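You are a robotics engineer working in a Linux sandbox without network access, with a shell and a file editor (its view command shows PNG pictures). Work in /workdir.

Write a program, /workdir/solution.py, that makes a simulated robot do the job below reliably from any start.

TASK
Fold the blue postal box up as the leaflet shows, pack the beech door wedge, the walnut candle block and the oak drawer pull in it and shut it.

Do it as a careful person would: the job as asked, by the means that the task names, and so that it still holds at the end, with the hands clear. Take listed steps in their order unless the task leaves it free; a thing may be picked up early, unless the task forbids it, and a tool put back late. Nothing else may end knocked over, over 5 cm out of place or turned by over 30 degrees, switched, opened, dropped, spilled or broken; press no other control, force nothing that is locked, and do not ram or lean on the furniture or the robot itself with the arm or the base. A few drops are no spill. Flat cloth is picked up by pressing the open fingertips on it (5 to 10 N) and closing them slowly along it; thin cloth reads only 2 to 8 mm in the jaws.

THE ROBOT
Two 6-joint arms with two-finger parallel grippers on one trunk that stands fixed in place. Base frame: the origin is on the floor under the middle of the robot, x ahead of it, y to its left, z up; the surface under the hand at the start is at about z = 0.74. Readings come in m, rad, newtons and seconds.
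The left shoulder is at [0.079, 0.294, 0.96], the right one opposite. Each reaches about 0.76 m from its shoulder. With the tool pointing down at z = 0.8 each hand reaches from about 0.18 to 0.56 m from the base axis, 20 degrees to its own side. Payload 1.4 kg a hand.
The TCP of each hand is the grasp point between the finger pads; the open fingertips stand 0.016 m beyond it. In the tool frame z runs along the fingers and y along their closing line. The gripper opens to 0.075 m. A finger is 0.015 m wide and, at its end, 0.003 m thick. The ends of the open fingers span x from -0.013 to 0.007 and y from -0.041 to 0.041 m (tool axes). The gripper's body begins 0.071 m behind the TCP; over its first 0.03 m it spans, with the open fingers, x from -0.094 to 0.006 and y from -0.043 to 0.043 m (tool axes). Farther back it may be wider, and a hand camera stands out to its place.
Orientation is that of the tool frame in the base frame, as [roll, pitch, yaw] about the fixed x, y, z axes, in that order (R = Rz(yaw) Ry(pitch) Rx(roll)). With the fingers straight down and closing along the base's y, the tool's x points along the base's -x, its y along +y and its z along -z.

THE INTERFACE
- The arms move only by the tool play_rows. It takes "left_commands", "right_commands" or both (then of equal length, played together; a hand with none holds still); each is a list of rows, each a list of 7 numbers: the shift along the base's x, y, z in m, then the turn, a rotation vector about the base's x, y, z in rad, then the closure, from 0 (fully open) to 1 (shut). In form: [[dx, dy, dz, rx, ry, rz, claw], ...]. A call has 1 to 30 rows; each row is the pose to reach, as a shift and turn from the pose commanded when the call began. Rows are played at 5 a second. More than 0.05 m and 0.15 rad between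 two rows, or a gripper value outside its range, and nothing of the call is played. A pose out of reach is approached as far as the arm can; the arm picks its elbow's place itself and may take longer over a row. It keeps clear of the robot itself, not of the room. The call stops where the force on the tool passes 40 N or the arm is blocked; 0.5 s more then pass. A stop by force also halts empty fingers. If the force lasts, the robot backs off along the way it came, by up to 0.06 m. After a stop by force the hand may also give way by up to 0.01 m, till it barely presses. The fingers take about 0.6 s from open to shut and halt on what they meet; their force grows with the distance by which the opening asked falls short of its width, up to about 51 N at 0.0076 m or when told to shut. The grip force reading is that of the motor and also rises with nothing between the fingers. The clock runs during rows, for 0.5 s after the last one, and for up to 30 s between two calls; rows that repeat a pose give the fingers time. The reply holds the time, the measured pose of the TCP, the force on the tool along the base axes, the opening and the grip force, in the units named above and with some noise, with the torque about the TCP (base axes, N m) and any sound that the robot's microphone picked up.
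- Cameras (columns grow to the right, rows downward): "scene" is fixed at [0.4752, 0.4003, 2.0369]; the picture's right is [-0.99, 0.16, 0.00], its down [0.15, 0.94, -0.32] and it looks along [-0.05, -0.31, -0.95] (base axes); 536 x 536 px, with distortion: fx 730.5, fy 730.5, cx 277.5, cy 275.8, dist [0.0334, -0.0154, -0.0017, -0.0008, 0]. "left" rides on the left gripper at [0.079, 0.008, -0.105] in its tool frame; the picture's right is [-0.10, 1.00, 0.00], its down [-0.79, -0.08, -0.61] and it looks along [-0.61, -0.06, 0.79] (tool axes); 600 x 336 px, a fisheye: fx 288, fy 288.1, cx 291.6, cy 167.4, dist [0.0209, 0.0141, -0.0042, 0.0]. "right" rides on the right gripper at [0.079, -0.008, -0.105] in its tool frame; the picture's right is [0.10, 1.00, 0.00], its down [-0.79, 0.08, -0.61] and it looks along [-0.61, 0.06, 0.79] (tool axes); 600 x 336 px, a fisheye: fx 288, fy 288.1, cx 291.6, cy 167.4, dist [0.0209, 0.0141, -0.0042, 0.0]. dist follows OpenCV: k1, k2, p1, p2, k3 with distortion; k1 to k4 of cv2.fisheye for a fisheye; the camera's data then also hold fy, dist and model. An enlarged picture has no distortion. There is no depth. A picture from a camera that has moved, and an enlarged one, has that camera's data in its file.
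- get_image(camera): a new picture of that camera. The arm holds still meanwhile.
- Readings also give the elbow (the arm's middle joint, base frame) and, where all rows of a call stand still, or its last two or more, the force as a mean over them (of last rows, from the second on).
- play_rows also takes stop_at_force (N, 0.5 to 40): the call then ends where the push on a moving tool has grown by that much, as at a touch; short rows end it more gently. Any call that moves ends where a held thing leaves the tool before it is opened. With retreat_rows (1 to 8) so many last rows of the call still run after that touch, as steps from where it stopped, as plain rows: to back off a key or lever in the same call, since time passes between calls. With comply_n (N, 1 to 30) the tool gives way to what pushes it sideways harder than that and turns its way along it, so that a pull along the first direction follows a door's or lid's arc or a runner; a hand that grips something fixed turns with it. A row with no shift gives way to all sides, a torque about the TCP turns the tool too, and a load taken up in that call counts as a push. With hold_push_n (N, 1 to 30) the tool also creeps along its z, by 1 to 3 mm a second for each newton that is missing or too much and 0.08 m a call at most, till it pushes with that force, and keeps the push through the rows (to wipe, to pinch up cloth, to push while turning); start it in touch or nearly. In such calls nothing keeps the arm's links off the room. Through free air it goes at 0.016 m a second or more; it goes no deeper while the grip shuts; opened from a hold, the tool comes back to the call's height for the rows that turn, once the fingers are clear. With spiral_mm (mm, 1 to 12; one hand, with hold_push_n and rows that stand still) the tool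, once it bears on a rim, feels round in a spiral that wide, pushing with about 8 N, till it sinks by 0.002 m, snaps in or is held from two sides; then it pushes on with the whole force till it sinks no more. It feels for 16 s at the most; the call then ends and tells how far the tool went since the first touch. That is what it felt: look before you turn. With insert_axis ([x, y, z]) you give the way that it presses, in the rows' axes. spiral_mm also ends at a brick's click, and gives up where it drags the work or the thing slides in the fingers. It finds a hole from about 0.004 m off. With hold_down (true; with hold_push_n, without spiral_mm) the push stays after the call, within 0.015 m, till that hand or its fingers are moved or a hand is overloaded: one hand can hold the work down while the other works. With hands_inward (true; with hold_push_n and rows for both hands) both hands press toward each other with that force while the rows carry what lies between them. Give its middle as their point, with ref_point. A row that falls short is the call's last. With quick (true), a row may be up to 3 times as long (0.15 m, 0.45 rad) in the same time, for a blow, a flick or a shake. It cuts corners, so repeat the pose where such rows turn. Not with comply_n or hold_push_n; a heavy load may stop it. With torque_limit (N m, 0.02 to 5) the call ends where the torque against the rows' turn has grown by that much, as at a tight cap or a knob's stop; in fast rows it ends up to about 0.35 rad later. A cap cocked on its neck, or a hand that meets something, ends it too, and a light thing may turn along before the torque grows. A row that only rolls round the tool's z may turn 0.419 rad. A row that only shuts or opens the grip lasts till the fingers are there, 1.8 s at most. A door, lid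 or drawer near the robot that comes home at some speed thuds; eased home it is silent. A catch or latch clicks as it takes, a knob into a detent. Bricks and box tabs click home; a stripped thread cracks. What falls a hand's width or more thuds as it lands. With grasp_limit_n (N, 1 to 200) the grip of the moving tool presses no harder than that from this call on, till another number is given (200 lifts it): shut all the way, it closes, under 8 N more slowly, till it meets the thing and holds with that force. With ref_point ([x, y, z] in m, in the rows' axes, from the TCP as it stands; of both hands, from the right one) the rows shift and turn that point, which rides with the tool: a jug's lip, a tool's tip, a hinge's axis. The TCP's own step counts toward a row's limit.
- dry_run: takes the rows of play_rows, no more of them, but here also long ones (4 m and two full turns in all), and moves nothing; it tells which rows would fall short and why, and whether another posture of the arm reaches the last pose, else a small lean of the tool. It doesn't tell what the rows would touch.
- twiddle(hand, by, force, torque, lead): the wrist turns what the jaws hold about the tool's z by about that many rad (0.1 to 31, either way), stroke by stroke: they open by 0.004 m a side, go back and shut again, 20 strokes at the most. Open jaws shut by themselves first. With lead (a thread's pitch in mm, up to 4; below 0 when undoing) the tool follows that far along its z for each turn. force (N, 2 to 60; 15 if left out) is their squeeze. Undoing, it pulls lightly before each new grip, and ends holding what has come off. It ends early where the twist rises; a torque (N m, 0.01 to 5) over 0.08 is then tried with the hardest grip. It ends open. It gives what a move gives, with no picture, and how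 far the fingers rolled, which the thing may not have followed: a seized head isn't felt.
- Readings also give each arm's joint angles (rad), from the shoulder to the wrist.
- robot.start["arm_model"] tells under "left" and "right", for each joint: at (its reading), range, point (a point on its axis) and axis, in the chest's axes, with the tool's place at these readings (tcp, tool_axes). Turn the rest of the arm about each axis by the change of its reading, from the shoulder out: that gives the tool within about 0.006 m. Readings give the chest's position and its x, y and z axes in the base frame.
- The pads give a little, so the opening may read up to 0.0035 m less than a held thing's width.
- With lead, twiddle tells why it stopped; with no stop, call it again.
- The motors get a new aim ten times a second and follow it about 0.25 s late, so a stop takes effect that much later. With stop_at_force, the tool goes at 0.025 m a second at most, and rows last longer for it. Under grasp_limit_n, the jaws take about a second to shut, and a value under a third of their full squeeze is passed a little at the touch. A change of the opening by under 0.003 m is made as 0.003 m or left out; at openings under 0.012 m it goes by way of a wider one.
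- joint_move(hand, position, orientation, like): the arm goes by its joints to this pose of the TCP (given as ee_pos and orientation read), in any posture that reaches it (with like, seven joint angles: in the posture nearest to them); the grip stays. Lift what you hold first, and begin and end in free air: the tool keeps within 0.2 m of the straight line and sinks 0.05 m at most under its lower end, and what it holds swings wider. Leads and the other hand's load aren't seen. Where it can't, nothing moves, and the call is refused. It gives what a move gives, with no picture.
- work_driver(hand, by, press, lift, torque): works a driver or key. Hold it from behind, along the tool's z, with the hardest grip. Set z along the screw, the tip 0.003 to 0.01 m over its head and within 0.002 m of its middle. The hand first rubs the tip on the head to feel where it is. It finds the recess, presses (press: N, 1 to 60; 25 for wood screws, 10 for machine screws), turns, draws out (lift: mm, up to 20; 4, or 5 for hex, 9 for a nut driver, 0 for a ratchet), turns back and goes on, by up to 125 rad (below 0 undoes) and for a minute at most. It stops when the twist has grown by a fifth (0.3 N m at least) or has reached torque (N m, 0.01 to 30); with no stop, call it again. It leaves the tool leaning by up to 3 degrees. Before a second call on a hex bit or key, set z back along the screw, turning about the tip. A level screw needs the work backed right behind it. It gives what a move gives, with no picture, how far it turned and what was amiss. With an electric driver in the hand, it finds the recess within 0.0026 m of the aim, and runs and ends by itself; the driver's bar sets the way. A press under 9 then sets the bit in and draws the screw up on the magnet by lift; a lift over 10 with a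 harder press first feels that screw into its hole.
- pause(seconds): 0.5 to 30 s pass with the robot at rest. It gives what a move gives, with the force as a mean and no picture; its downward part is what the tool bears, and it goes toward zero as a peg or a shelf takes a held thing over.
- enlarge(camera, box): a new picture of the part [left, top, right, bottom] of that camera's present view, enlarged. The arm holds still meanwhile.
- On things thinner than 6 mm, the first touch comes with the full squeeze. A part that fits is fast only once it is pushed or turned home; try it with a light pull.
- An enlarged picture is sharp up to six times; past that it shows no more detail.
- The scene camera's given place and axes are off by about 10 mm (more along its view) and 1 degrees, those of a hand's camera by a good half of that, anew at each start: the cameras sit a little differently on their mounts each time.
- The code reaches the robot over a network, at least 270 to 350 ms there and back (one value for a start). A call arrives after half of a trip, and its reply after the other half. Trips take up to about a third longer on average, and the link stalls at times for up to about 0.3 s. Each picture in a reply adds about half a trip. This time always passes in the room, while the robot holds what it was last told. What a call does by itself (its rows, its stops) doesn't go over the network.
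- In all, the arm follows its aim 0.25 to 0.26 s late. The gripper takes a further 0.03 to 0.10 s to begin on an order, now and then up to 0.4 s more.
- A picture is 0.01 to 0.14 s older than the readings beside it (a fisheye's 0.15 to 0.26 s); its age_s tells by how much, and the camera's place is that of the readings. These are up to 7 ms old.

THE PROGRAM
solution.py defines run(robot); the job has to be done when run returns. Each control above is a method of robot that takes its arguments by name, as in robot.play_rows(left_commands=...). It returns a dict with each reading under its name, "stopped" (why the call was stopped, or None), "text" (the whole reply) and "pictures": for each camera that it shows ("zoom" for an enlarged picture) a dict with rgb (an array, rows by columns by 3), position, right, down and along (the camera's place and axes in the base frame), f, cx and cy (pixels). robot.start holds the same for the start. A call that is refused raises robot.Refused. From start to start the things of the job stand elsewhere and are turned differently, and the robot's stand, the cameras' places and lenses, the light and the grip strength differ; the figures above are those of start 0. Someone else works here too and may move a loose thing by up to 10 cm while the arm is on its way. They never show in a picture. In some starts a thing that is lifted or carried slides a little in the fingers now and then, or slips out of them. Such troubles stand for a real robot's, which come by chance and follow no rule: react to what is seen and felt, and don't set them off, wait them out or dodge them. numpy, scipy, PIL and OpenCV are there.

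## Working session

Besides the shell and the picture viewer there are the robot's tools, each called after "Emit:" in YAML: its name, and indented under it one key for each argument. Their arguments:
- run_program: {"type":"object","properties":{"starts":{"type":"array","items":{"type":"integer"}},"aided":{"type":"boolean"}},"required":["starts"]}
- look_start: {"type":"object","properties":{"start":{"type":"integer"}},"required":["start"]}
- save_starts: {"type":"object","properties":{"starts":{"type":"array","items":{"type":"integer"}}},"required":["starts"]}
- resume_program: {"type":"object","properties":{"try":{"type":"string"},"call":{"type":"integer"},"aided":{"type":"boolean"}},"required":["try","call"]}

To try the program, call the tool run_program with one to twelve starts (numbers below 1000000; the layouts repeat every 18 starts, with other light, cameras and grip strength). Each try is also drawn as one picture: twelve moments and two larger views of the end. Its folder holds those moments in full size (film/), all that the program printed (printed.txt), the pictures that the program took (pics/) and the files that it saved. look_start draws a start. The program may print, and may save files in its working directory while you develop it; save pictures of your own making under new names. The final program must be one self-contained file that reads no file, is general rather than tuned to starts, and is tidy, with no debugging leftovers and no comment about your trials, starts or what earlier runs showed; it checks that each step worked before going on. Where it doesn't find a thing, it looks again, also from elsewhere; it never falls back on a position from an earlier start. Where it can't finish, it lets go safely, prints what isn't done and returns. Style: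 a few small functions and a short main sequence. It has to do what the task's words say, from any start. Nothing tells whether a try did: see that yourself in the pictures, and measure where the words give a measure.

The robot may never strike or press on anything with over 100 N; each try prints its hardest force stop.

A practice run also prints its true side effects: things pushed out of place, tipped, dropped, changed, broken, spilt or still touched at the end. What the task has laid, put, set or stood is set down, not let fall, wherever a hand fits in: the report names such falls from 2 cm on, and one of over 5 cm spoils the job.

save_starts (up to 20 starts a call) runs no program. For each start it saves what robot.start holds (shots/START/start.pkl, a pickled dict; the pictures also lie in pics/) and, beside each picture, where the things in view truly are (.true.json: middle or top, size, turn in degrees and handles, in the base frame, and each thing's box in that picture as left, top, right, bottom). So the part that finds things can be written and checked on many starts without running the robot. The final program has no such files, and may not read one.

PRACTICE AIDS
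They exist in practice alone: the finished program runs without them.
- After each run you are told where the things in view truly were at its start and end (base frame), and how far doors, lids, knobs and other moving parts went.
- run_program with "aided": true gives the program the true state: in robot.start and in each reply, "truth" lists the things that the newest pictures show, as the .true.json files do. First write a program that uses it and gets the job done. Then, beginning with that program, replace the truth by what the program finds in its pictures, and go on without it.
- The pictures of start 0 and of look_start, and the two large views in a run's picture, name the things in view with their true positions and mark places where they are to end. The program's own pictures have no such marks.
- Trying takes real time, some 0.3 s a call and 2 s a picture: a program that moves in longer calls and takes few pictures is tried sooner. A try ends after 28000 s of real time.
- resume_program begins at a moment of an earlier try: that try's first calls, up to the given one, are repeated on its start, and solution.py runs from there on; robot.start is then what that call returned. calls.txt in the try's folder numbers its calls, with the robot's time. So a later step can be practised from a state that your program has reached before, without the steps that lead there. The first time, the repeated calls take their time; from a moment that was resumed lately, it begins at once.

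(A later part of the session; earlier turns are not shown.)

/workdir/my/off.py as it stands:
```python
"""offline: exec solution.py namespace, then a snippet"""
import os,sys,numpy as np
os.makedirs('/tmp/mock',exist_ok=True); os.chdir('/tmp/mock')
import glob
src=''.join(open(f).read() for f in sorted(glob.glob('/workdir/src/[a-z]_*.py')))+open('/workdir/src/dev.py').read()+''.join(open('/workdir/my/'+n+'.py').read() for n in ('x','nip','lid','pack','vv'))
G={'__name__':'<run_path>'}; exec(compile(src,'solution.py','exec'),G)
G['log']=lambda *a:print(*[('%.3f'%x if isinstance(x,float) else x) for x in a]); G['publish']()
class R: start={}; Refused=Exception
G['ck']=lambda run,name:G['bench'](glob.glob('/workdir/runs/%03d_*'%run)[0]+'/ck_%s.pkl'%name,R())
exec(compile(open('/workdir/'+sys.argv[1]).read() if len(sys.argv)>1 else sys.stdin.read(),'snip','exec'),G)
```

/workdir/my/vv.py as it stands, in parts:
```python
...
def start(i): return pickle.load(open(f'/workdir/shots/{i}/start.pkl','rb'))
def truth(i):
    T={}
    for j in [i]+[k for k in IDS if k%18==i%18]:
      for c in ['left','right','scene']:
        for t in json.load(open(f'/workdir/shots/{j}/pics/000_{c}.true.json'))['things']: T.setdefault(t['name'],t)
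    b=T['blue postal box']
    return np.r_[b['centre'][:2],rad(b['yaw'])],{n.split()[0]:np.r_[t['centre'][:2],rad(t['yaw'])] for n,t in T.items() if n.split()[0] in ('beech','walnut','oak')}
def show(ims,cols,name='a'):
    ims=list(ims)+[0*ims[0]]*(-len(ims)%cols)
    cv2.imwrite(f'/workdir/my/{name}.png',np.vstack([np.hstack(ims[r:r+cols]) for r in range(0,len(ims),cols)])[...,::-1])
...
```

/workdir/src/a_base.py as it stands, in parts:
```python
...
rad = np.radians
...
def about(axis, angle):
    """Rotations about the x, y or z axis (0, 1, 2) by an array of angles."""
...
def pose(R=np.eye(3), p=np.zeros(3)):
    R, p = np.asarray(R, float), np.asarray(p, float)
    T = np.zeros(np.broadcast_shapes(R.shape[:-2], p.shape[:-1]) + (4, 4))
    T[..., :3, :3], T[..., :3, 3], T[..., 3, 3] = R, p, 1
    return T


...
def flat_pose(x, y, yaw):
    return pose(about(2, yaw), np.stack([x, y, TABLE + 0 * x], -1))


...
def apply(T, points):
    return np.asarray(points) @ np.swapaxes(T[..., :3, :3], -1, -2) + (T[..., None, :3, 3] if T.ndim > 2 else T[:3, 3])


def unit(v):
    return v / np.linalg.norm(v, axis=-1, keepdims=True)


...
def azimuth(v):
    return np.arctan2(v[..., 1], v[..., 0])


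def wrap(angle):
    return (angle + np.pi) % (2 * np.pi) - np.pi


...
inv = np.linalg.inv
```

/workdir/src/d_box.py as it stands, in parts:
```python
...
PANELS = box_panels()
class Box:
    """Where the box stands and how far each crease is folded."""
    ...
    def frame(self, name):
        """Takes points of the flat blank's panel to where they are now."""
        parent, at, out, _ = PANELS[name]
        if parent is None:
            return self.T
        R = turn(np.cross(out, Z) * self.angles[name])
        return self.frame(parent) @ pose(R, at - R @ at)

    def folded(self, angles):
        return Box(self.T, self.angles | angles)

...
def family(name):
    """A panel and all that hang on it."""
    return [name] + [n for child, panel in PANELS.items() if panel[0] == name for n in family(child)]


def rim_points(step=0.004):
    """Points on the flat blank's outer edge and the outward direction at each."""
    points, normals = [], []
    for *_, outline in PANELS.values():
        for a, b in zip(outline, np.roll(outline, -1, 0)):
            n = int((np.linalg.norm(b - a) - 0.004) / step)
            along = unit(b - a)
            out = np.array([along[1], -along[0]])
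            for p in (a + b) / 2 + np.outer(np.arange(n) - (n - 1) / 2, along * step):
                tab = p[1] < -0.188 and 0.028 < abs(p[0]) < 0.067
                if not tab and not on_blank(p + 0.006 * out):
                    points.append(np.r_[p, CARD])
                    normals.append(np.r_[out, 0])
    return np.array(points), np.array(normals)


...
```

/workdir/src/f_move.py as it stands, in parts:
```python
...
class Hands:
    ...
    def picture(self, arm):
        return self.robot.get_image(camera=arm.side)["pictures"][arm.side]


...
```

View /workdir/my/a.png

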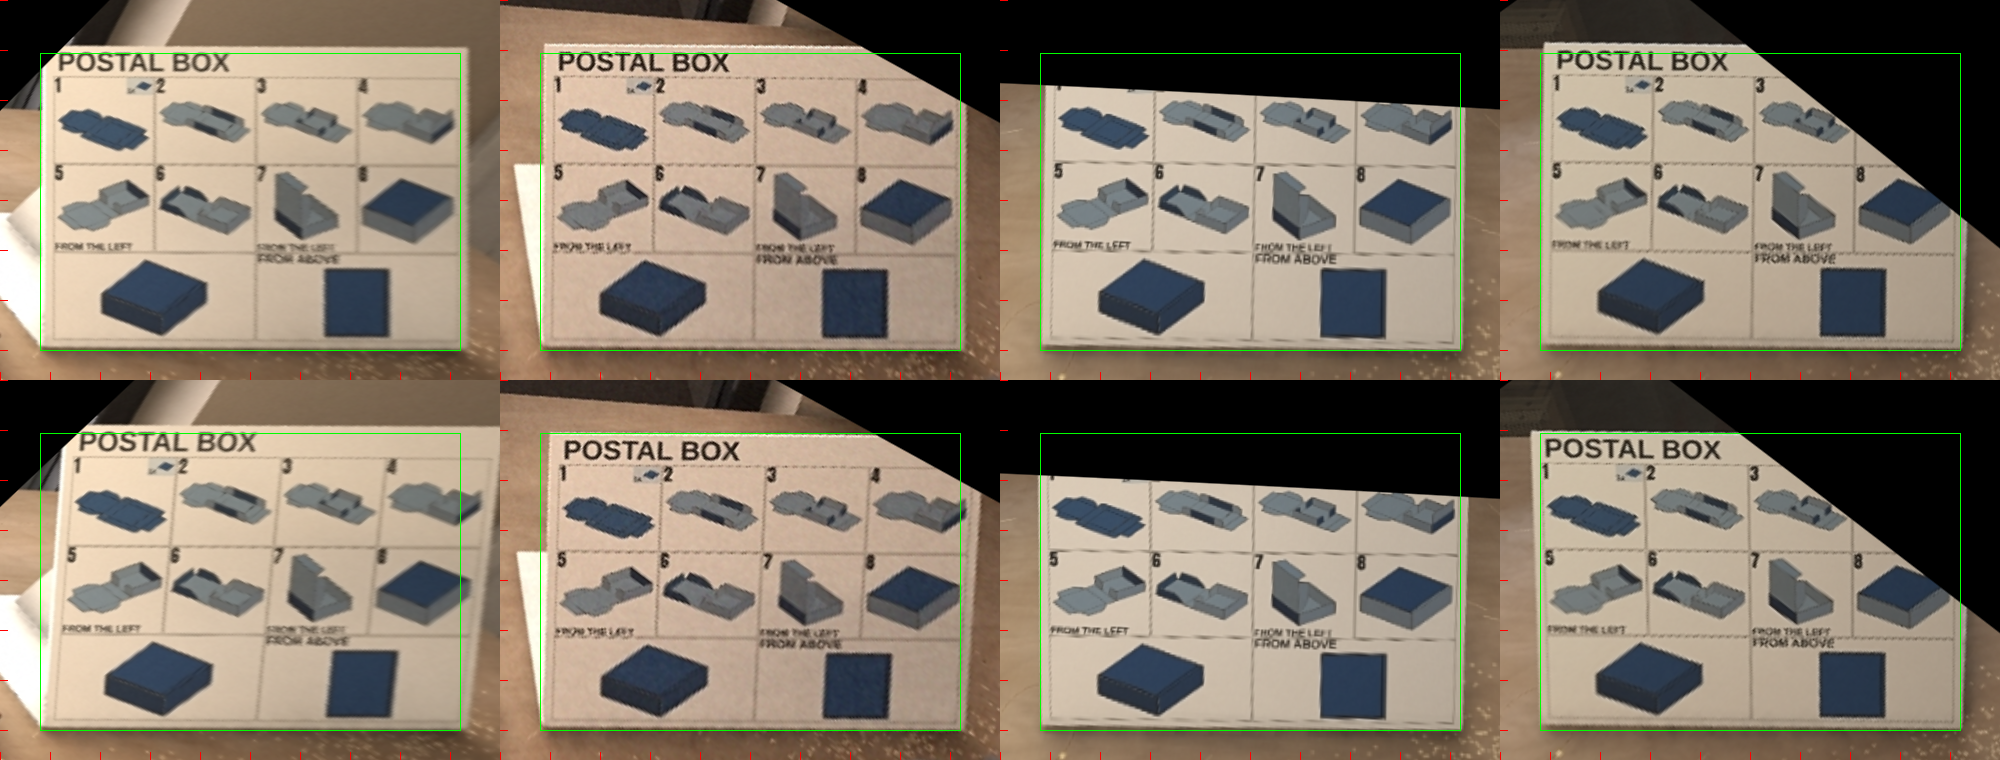

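```bash
cd /workdir && ls runs/048_start6/pics/*.png | sed 's/.*\///' | tr '\n' ' '; python3 - <<E
import cv2,glob,numpy as np
fs=sorted(glob.glob('runs/048_start6/pics/*_left.png'))[-15:]
ims=[cv2.imread(f) for f in fs]
for f,i in zip(fs,ims): cv2.putText(i,f[-12:],(5,20),0,.6,(0,255,255),2)
ims+=[0*ims[0]]*(-len(ims)%3)
cv2.imwrite('my/a.png',np.vstack([np.hstack(ims[r:r+3]) for r in range(0,len(ims),3)]))
E
```

```text
410_right.png 416_right.png 420_left.png 424_left.png 426_left.png 430_left.png 433_left.png 437_left.png 439_left.png 443_left.png 445_left.png 449_left.png 451_left.png 455_left.png 458_left.png 462_left.png 464_left.png 468_left.png 469_zoom.png 
```

View /workdir/my/a.png

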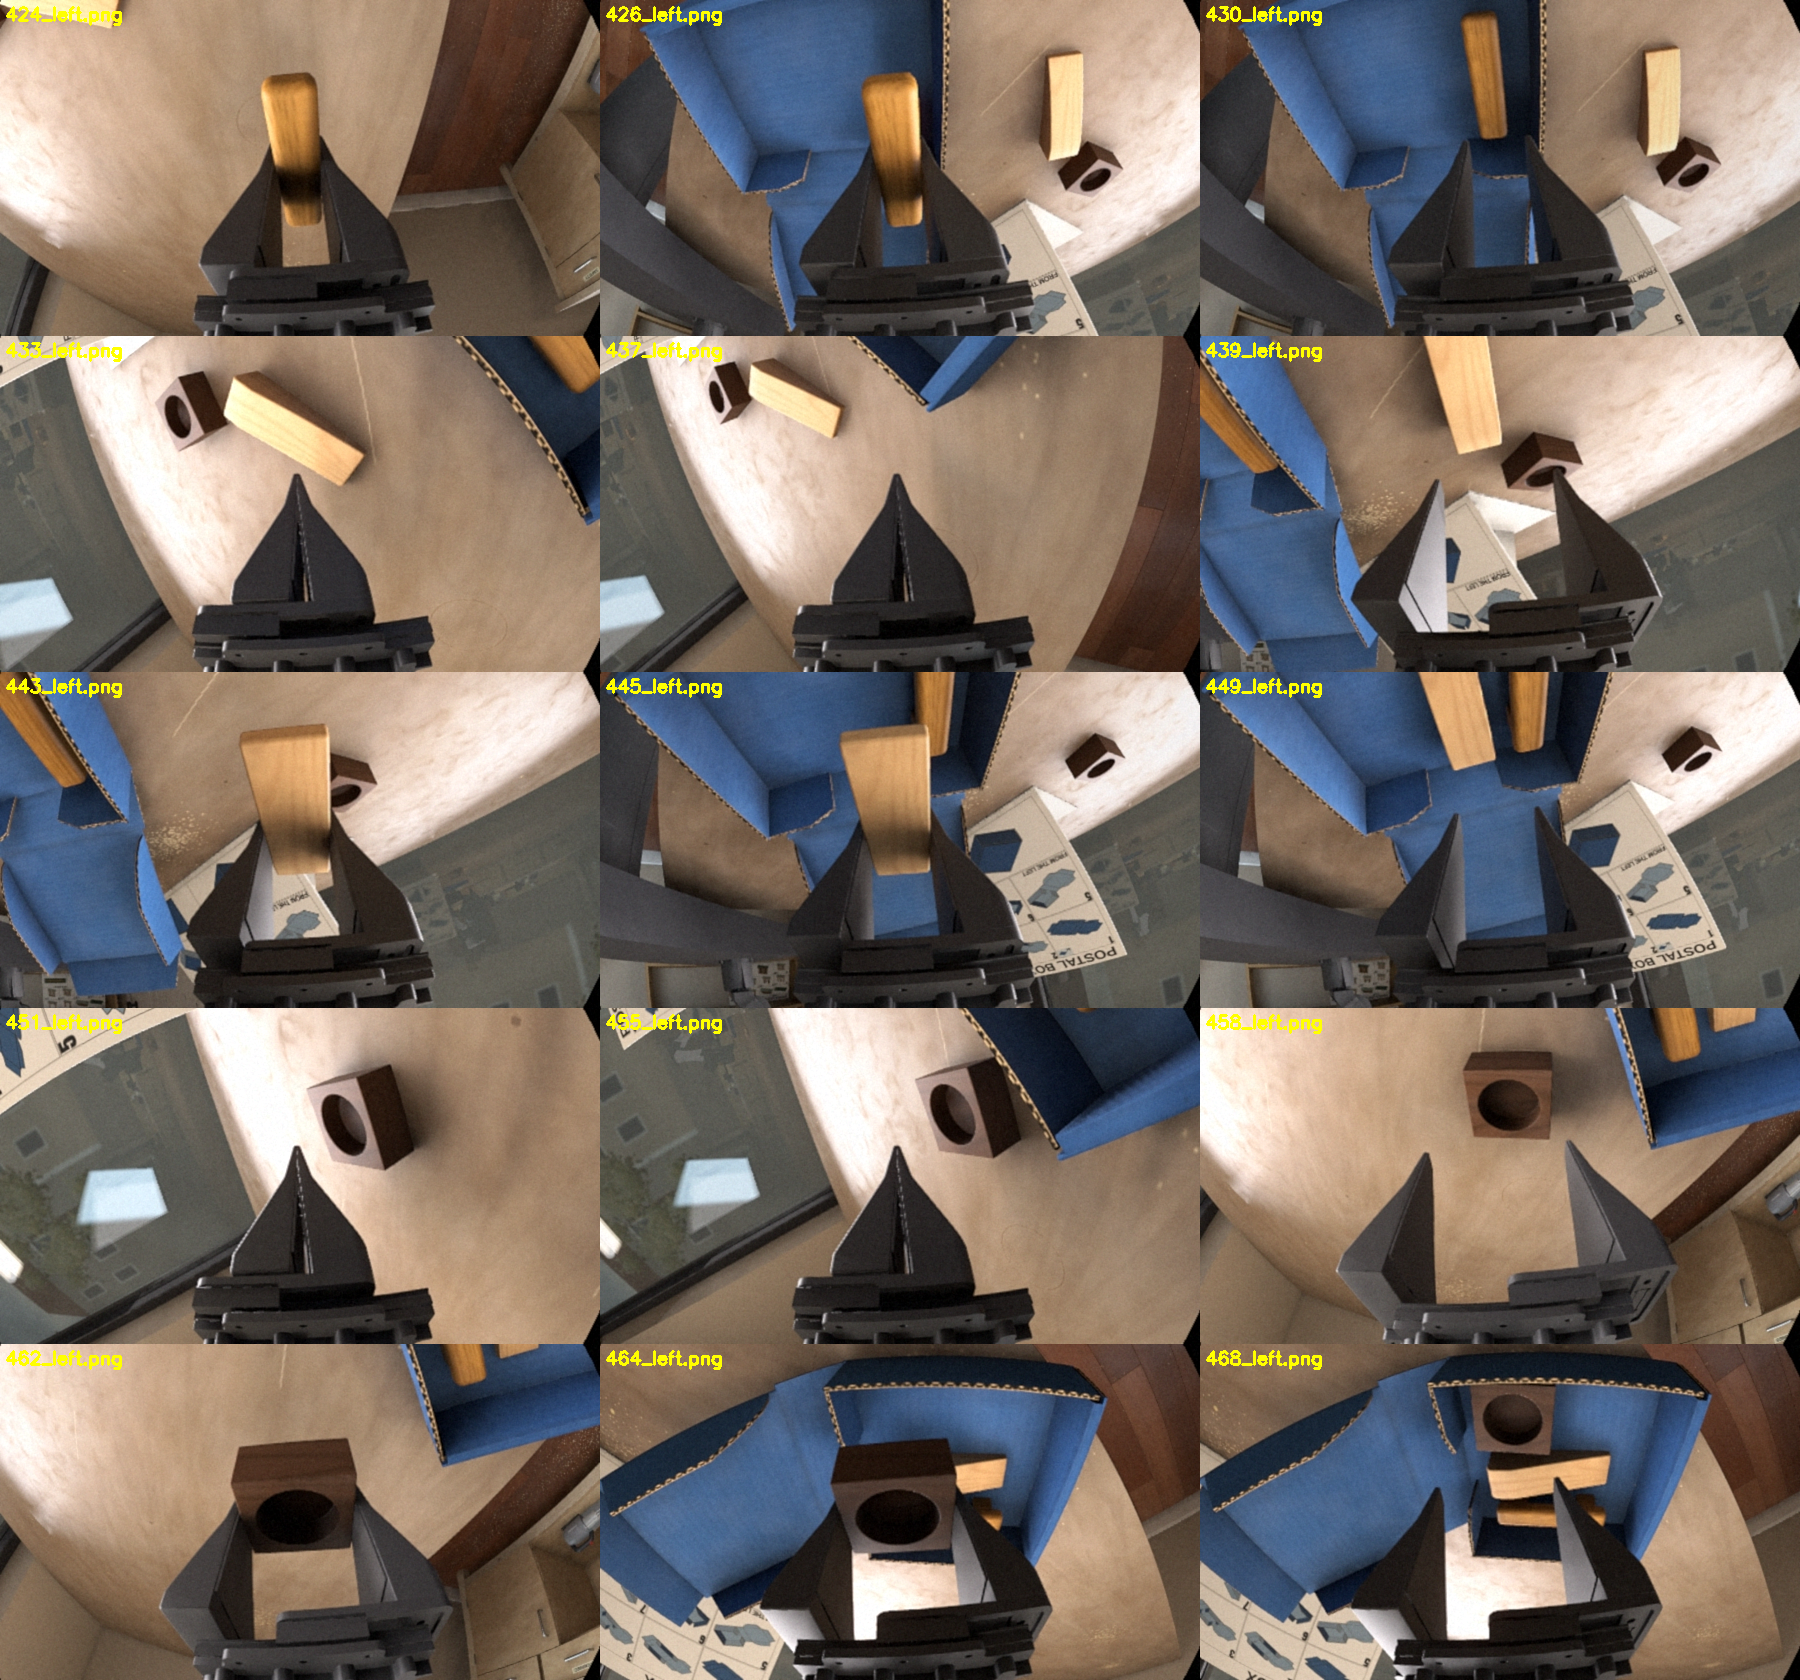

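```bash
cd /workdir && python3 my/off.py <<'E'
ims=[]
L=[cv2.imread('/workdir/runs/048_start6/pics/%s_left.png'%n)[...,::-1][:,130:] for n in (433,449,468)]
L=[cv2.resize(i,(400,286)) for i in L]+[cv2.resize(start(i)['pictures']['scene']['rgb'][150:,:],(400,286)) for i in (23,55)]
for rgb in L: ims.append(rgb)
def g(x,lo,hi): return np.repeat(np.uint8(np.clip((x-lo)/(hi-lo),0,1)*255)[...,None],3,2)
F=[cv2.split(cv2.GaussianBlur(i.astype(np.float32),(0,0),.7)) for i in L]
ims+=[g((G-B)/(G+B+200),0,.25) for R,G,B in F]
ims+=[g((1.5*G-B-.5*R)/(G+B+200),-.05,.15) for R,G,B in F]
ims+=[g((B-R)/(B+R+30),-.3,.3) for R,G,B in F]
ims+=[g((R-G)/(R+G+30),0,.25) for R,G,B in F]
show(ims,5)
E
```

```text
(no output)
```

View /workdir/my/a.png

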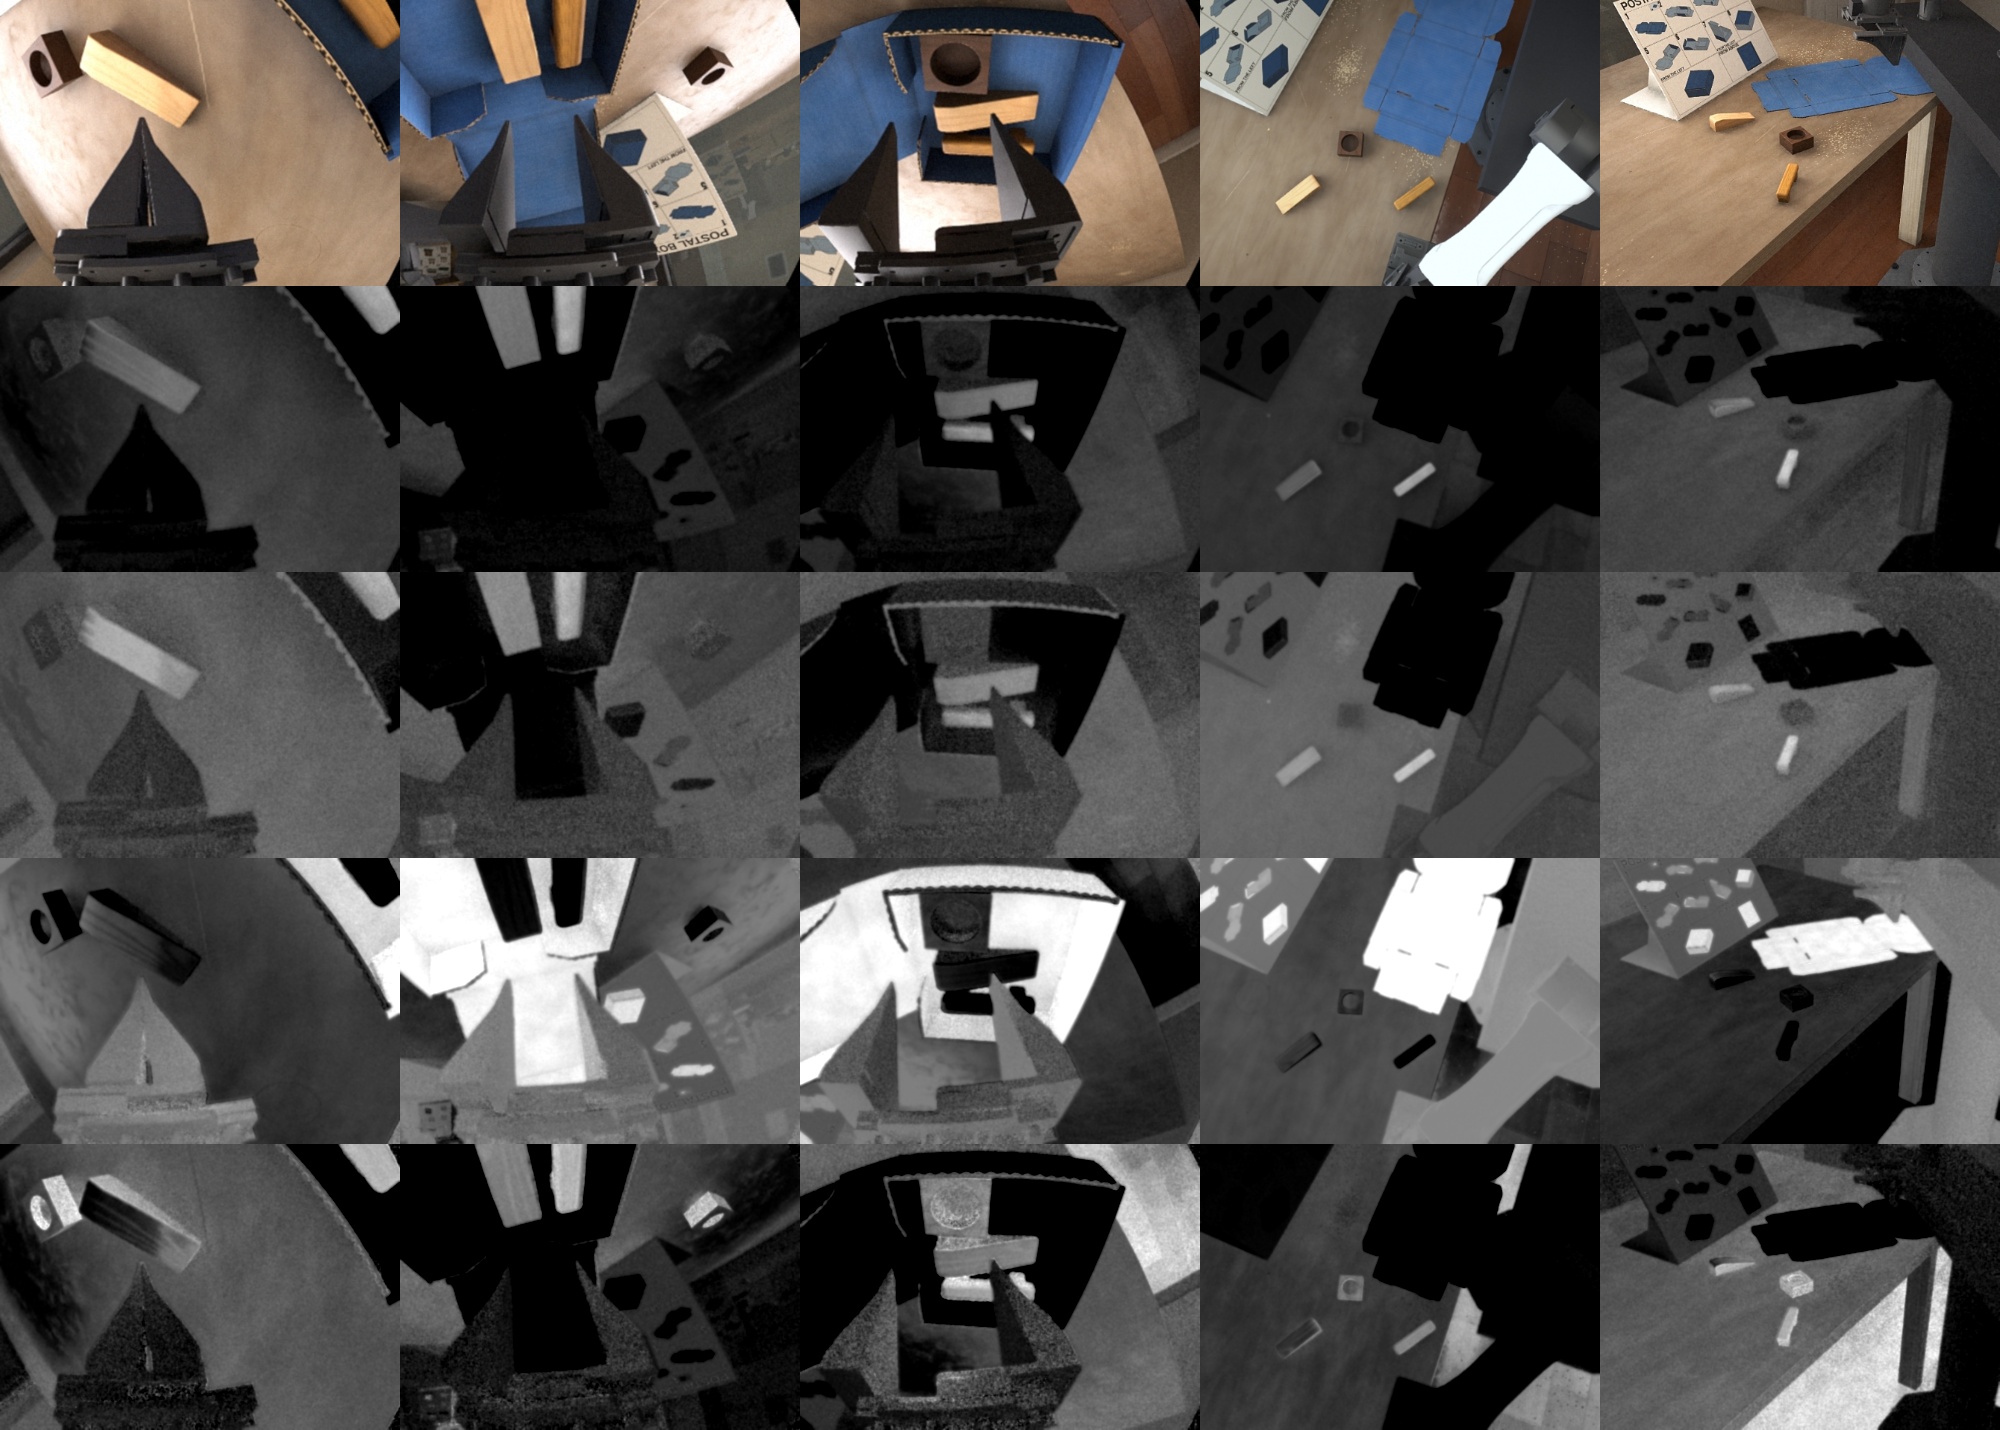

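```bash
cd /workdir && cp -r src src_old && cat > src/c_cam.py <<'E'


# ---------------------------------------------------------------- cameras

def camera_pose(picture):
    axes = np.array([picture["right"], picture["down"], picture["along"]]).T
    return pose(Rotation.from_matrix(axes).as_matrix(), picture["position"])


def project(picture, T, points):
    """Pixels of points for the picture's camera standing at T."""
    p = (points - T[:3, 3]) @ T[:3, :3]
    k, model = picture.get("dist"), picture.get("model")
    x, y = p[..., 0] / np.maximum(p[..., 2], 1e-3), p[..., 1] / np.maximum(p[..., 2], 1e-3)
    if model == "fisheye":
        r = np.hypot(p[..., 0], p[..., 1]) + 1e-12
        t = np.minimum(np.arctan2(r, p[..., 2]), 1.6)
        s = t * np.polyval([k[3], k[2], k[1], k[0], 1], t * t) / r
        x, y = p[..., 0] * s, p[..., 1] * s
    elif k is not None:
        r2 = np.minimum(x * x + y * y, 1.0)
        s = np.polyval([k[4], k[1], k[0], 1], r2)
        x, y = (x * s + 2 * k[2] * x * y + k[3] * (r2 + 2 * x * x),
                y * s + k[2] * (r2 + 2 * y * y) + 2 * k[3] * x * y)
    return np.stack([picture["f"] * x + picture["cx"], picture.get("fy", picture["f"]) * y + picture["cy"]], -1)


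def sample(image, pixels):
    return map_coordinates(image, [pixels[..., 1], pixels[..., 0]], order=1, cval=np.nan)


def ramp(values, low, high):
    return np.clip((values - low) / (high - low), 0, 1)


def blurred(image, by):
    return cv2.GaussianBlur(image, (0, 0), by)


class View:
    """A picture's colours, the true pose of its camera, and the doubt of that pose (m, rad)."""

    def __init__(self, picture, T, doubt=(0.002, 0.005)):
        self.picture, self.T, self.doubt = picture, T, doubt
        r, g, b = cv2.split(blurred(picture["rgb"].astype(np.float32), 0.7))
        self.blue, self.hue = b - r, (b - r) / (b + r + 30)
        self.card = ramp(self.hue, 0.13, 0.22) - ramp(self.hue, -0.03, -0.1)      # 1 on blue, -1 on wood, 0 on grey
        self.yellow, self.brown = (g - b) / (g + b + 200), 100 * (r - g) / (g + 30) ** 2
        self.orange = (g - b) / (g + b + 20)

    def read(self, image, points):
        return sample(image, project(self.picture, self.T, points))

    def grain(self, points):
        """The size of a pixel at some points."""
        return np.linalg.norm(points - self.T[:3, 3], axis=-1) / self.picture["f"]

    def across(self, points, along, outward):
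        """The way out over edges, square to them and to the line of sight."""
        across = unit(np.cross(points - self.T[:3, 3], along))
        return across * np.sign((across * outward).sum(-1, keepdims=True))
E
python3 - <<'E'
import re
s=open('/workdir/src/d_box.py').read()
s=s[:s.index('def rim_points')]
s+='''def edge_points(name, step=0.005):
    """Points round a flat panel, the outward direction at each, and whether the card is cut there."""
    outline, found = np.pad(PANELS[name][3], ((0, 0), (0, 1))), []
    creases = [panel[1:3] for other, panel in PANELS.items() if panel[0] and name in (other, panel[0])]
    for a, b in zip(outline, np.roll(outline, -1, 0)):
        count, along = int((np.linalg.norm(b - a) - 0.001) / step), unit(b - a)
        cut = not any(abs((a - at) @ out) + abs((b - at) @ out) < 0.002 for at, out in creases)
        for p in (a + b) / 2 + np.outer(np.arange(count) - (count - 1) / 2, along * step):
            if not (p[1] < -0.188 and 0.028 < abs(p[0]) < 0.067):       # the tabs stand out here
                found.append(np.r_[p, np.cross(along, Z), cut])
    return np.array(found)


def bounds(name):
    """The half planes whose common part is a flat panel."""
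    outline = PANELS[name][3]
    normals = unit(np.roll(outline, -1, 0) - outline)[:, ::-1] * [1, -1]
    return np.resize(np.c_[normals, (normals * outline).sum(1)], (8, 3))


NAMES = list(PANELS)
EDGES = np.vstack([edge_points(name) for name in NAMES])
OWNERS = np.concatenate([[k] * len(edge_points(name)) for k, name in enumerate(NAMES)])
BOUNDS = np.array([bounds(name) for name in NAMES])
MOVES = np.array([[name in family(crease) for crease in NAMES[1:]] for name in NAMES])
'''
s=s.replace('''    def folded(self, angles):''','''    def frames(self):
        return np.array([self.frame(name) for name in PANELS])

    def folded(self, angles):''')
open('/workdir/src/d_box.py','w').write(s)
E
cat > src/e_see.py <<'E'


# ---------------------------------------------------------------- finding things on the table

TABLE_MIDDLE, TABLE_SPAN = np.array([0.52, 0, 0]), np.array([0.42, 0.66, np.pi])


def grid(span, step):
    return np.stack(np.meshgrid(*[d * np.arange(-round(s / d), round(s / d) + 1) for s, d in zip(span, step)]), -1).reshape(-1, 3)


def search(score, places, step, rounds=4, keep=6):
    """The place (x, y, yaw) with the best score, sought on ever finer grids round the best of some places."""
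    for k in range(1, rounds + 2):
        scores = np.concatenate([score(flat_pose(*part.T)) for part in np.array_split(places, len(places) // 4000 + 1)])
        best = places[np.argsort(-scores)[:keep]]
        places = np.unique((best[:, None] + grid(np.ones(3), np.ones(3)) * step / 2 ** k).reshape(-1, 3).round(5), axis=0)
    return flat_pose(*best[0]), scores.max()


def place_of(T):
    return np.r_[T[:2, 3], azimuth(T[:3, 0])]


def find_box(views, box, middle=TABLE_MIDDLE, span=TABLE_SPAN):
    """Where a box folded like this one covers the most blue and the least wood."""
    flat = np.stack(np.meshgrid(np.arange(-0.13, 0.14, 0.026), np.arange(-0.18, 0.33, 0.025), 0), -1).reshape(-1, 3)
    points = np.vstack([apply(inv(box.T) @ T, flat[(flat[:, :2] @ sides[:, :2].T < sides[:, 2]).all(1)])
                        for T, sides in zip(box.frames(), BOUNDS)])

    def score(T):
        return sum(np.nansum(view.read(view.card, apply(T, points)), -1) for view in views) / len(points)
    step = np.array([0.03, 0.03, rad(12)])
    T, share = search(score, middle + grid(span, step), step)
    return Box(T, box.angles) if share > 0.2 else None


LEAFLET_FACE = pose(about(0, -rad(30)))
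DRAWINGS = np.array([[x, 0, z] for z in (0.14, 0.225) for x in (-0.152, -0.051, 0.051, 0.152)] + [[-0.101, 0, 0.05], [0.101, 0, 0.05]])


def find_leaflet(view):
    """The block that the leaflet's stand fills, found by the bluish drawings on its face."""
    drawings = apply(LEAFLET_FACE, DRAWINGS)
    paper = apply(LEAFLET_FACE, DRAWINGS[:, None] + [[-0.04, 0, 0.038], [0.04, 0, 0.038], [-0.048, 0, -0.035], [0.048, 0, -0.035]])
    hue = blurred(view.hue, 0.008 / view.grain(flat_pose(*TABLE_MIDDLE)[:3, 3]))

    def score(T):
        around = view.read(hue, apply(T, paper.reshape(-1, 3))).reshape(len(T), -1, 4)
        stands_out = view.read(hue, apply(T, drawings)) - np.sort(around, -1)[..., 2]
        return np.nansum(stands_out.clip(-0.05, [0.12] * 8 + [0.4] * 2), -1)
    step = np.array([0.025, 0.025, rad(8)])
    places = TABLE_MIDDLE + grid(TABLE_SPAN + [0.06, 0.1, 0], step) + 0.15 * X
    facing = ((view.T[:3, 3] - flat_pose(*places.T)[:, :3, 3]) * (flat_pose(*places.T) @ LEAFLET_FACE)[:, :3, 1]).sum(1) < 0
    T, match = search(score, places[facing], step, keep=20)
    log("leaflet", place_of(T), match)
    return (T @ LEAFLET_FACE, np.array([-0.215, 0, 0]), np.array([0.215, 0.17, 0.305])) if match > 0.5 else None


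SIZES = {"beech": (0.1, 0.032, 0.028), "walnut": (0.054, 0.054, 0.028), "oak": (0.1, 0.022, 0.028)}
CUBE = np.array([[x, y, z] for x in (-0.5, 0.5) for y in (-0.5, 0.5) for z in (0, 1)])
CUBE_EDGES = np.array([(a, a + d) for a in range(8) for d in (1, 2, 4) if not a & d])


def item_corners(name):
    corners = CUBE * SIZES[name]
    if name == "beech":
        corners[[5, 7], 2] = 0.005
    if name == "oak":
        corners[::2, 2] = 0.013
    return corners


def item_match(view, name, T):
    """How well an item's outline at poses T parts its colour from the ground: 1 at the best."""
    corners = apply(T, item_corners(name))
    a, b = corners[:, CUBE_EDGES[:, 0]], corners[:, CUBE_EDGES[:, 1]]
    across = np.cross(a - view.T[:3, 3], b - view.T[:3, 3])
    sides = across @ np.swapaxes(corners - view.T[:3, 3], 1, 2)
    outward = (sides.max(-1) < 1e-9) * 1.0 - (sides.min(-1) > -1e-9)
    length = np.linalg.norm(across, axis=-1) * np.abs(outward)
    order = np.argsort(-length)[:, :7, None]
    a, b, across = (np.take_along_axis(v, order, 1)[:, :, None] for v in (a, b, unit(across) * outward[..., None]))
    points = a + (b - a) * np.linspace(0.12, 0.88, 5)[:, None]
    across = across * np.maximum(1.3 * view.grain(points), 0.0015)[..., None]
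    image = view.brown if name == "walnut" else view.yellow
    inner, outer = view.read(image, points - across), view.read(image, points + across).clip(0)
    step = np.tanh(4 * (inner - outer) / (np.abs(inner) + outer + 0.03))
    length = np.take_along_axis(length, order[..., 0], 1)
    return (np.nan_to_num(step).mean(-1) * length).sum(-1) / length.sum(-1)
E
python3 my/off.py <<'E'
import time
for i in IDS:
    p=start(i)['pictures']['scene']; b,it=truth(i); v=View(p,camera_pose(p))
    t=time.time(); box=find_box([v],Box(np.eye(4))); t1=time.time()-t
    log=lambda *a:globals().__setitem__('LL',a)
    t=time.time(); L=find_leaflet(v); t2=time.time()-t
    d=place_of(box.T)-b
    print(i%18,i,'box',np.round(d[:2]*1e3),round(np.degrees(wrap(d[2]))),'leaf',np.round(LL[1]*[1e3,1e3,57.3]),'%.2f'%LL[2],'%.1f %.1f'%(t1,t2))
E

```

```text
0 0 box [-19.  -7.] 2 leaf [ 564. -236. -140.] 1.51 0.6 0.4
1 1 box [-21. -63.] 0 leaf [ 604. -266. -130.] 1.43 0.5 0.3
2 2 box [-14.   4.] -1 leaf [ 701. -186. -131.] 1.52 0.5 0.3
3 3 box [ 6. 16.] 0 leaf [ 654. -161. -116.] 1.34 0.6 0.3
4 4 box [-8. 14.] 1 leaf [662. 323. -89.] 1.22 0.7 0.4
5 5 box [-6.  6.] 0 leaf [653. 227. -92.] 1.54 0.7 0.4
6 6 box [-2. 21.] 1 leaf [ 472. -233. -131.] 1.43 0.6 0.3
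7 7 box [-28. -19.] -1 leaf [ 617. -352.  -93.] 1.52 0.7 0.3
8 8 box [-1. 36.] -3 leaf [ 587. -205. -129.] 1.38 0.7 0.3
9 9 box [-21.  18.] 1 leaf [ 640. -181.  -81.] 1.49 0.7 0.4
10 10 box [12.  7.] 0 leaf [ 606. -283. -152.] 1.19 0.7 0.4
11 11 box [ 4. 16.] -1 leaf [ 670. -177. -134.] 1.48 0.6 0.4
12 12 box [23. -4.] 0 leaf [ 753. -322. -137.] 1.46 0.6 0.4
13 13 box [-24.   1.] -1 leaf [ 550. -233. -150.] 1.51 0.7 0.4
14 14 box [16.  7.] 0 leaf [ 586. -338. -142.] 1.48 0.7 0.4
15 15 box [ -1. -10.] 0 leaf [ 614. -323. -137.] 1.54 0.7 0.4
16 16 box [16. -6.] 0 leaf [ 722. -277. -142.] 1.51 0.7 0.4
17 17 box [14.  9.] 1 leaf [ 603. -347. -130.] 1.18 0.8 0.4
0 18 box [2. 1.] 0 leaf [ 582. -250. -139.] 1.28 0.8 0.4
1 19 box [-6. 14.] 0 leaf [ 622. -170. -127.] 1.56 0.7 0.4
2 20 box [ 3. 21.] -1 leaf [ 718. -175. -132.] 1.56 0.8 0.4
3 21 box [-9. 31.] -1 leaf [ 648. -169. -119.] 1.53 0.6 0.4
5 23 box [-8. -6.] 0 leaf [651. 191. -96.] 1.52 0.7 0.3
6 24 box [ 2. 26.] 0 leaf [ 470. -252. -131.] 1.48 0.7 0.3
7 25 box [-9. 30.] 1 leaf [ 661. -284.  -90.] 1.43 0.7 0.3
8 26 box [ -3. -15.] 0 leaf [ 575. -266. -128.] 1.52 0.7 0.4
9 27 box [-6. -3.] 1 leaf [ 668. -206.  -80.] 1.51 0.7 0.4
10 28 box [-9.  3.] -2 leaf [ 600. -284. -149.] 1.34 0.7 0.4
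11 29 box [4. 7.] -1 leaf [ 673. -202. -133.] 1.47 0.7 0.3
12 30 box [ 6. 16.] 0 leaf [ 742. -294. -138.] 1.52 0.6 0.4
13 31 box [ 2. -6.] 0 leaf [ 564. -253. -148.] 1.42 0.6 0.3
14 32 box [-5. -0.] 0 leaf [ 564. -328. -142.] 1.50 0.5 0.4
15 33 box [13. 22.] -1 leaf [ 618. -286. -138.] 1.55 0.6 0.4
16 34 box [18.  9.] -1 leaf [ 715. -264. -144.] 1.54 0.6 0.4
17 35 box [-5.  3.] 1 leaf [ 593. -355. -128.] 1.39 0.6 0.4
0 36 box [26. 10.] 2 leaf [ 600. -227. -139.] 1.38 0.6 0.3
1 37 box [16. 42.] 0 leaf [ 637. -139. -130.] 1.50 0.7 0.4
2 38 box [-10.   0.] -1 leaf [ 693. -191. -133.] 1.53 0.7 0.4
3 39 box [8. 3.] 0 leaf [ 672. -194. -117.] 1.52 0.7 0.4
4 40 box [22.  3.] 0 leaf [708. 317. -90.] 1.41 0.7 0.4
5 41 box [-8.  5.] -1 leaf [640. 217. -94.] 1.23 0.7 0.3Traceback (most recent call last):
  File "/workdir/my/off.py", line 10, in <module>
    exec(compile(open('/workdir/'+sys.argv[1]).read() if len(sys.argv)>1 else sys.stdin.read(),'snip','exec'),G)
    ~~~~^^^^^^^^^^^^^^^^^^^^^^^^^^^^^^^^^^^^^^^^^^^^^^^^^^^^^^^^^^^^^^^^^^^^^^^^^^^^^^^^^^^^^^^^^^^^^^^^^^^^^^^^
  File "snip", line 7, in <module>
AttributeError: 'NoneType' object has no attribute 'T'
```

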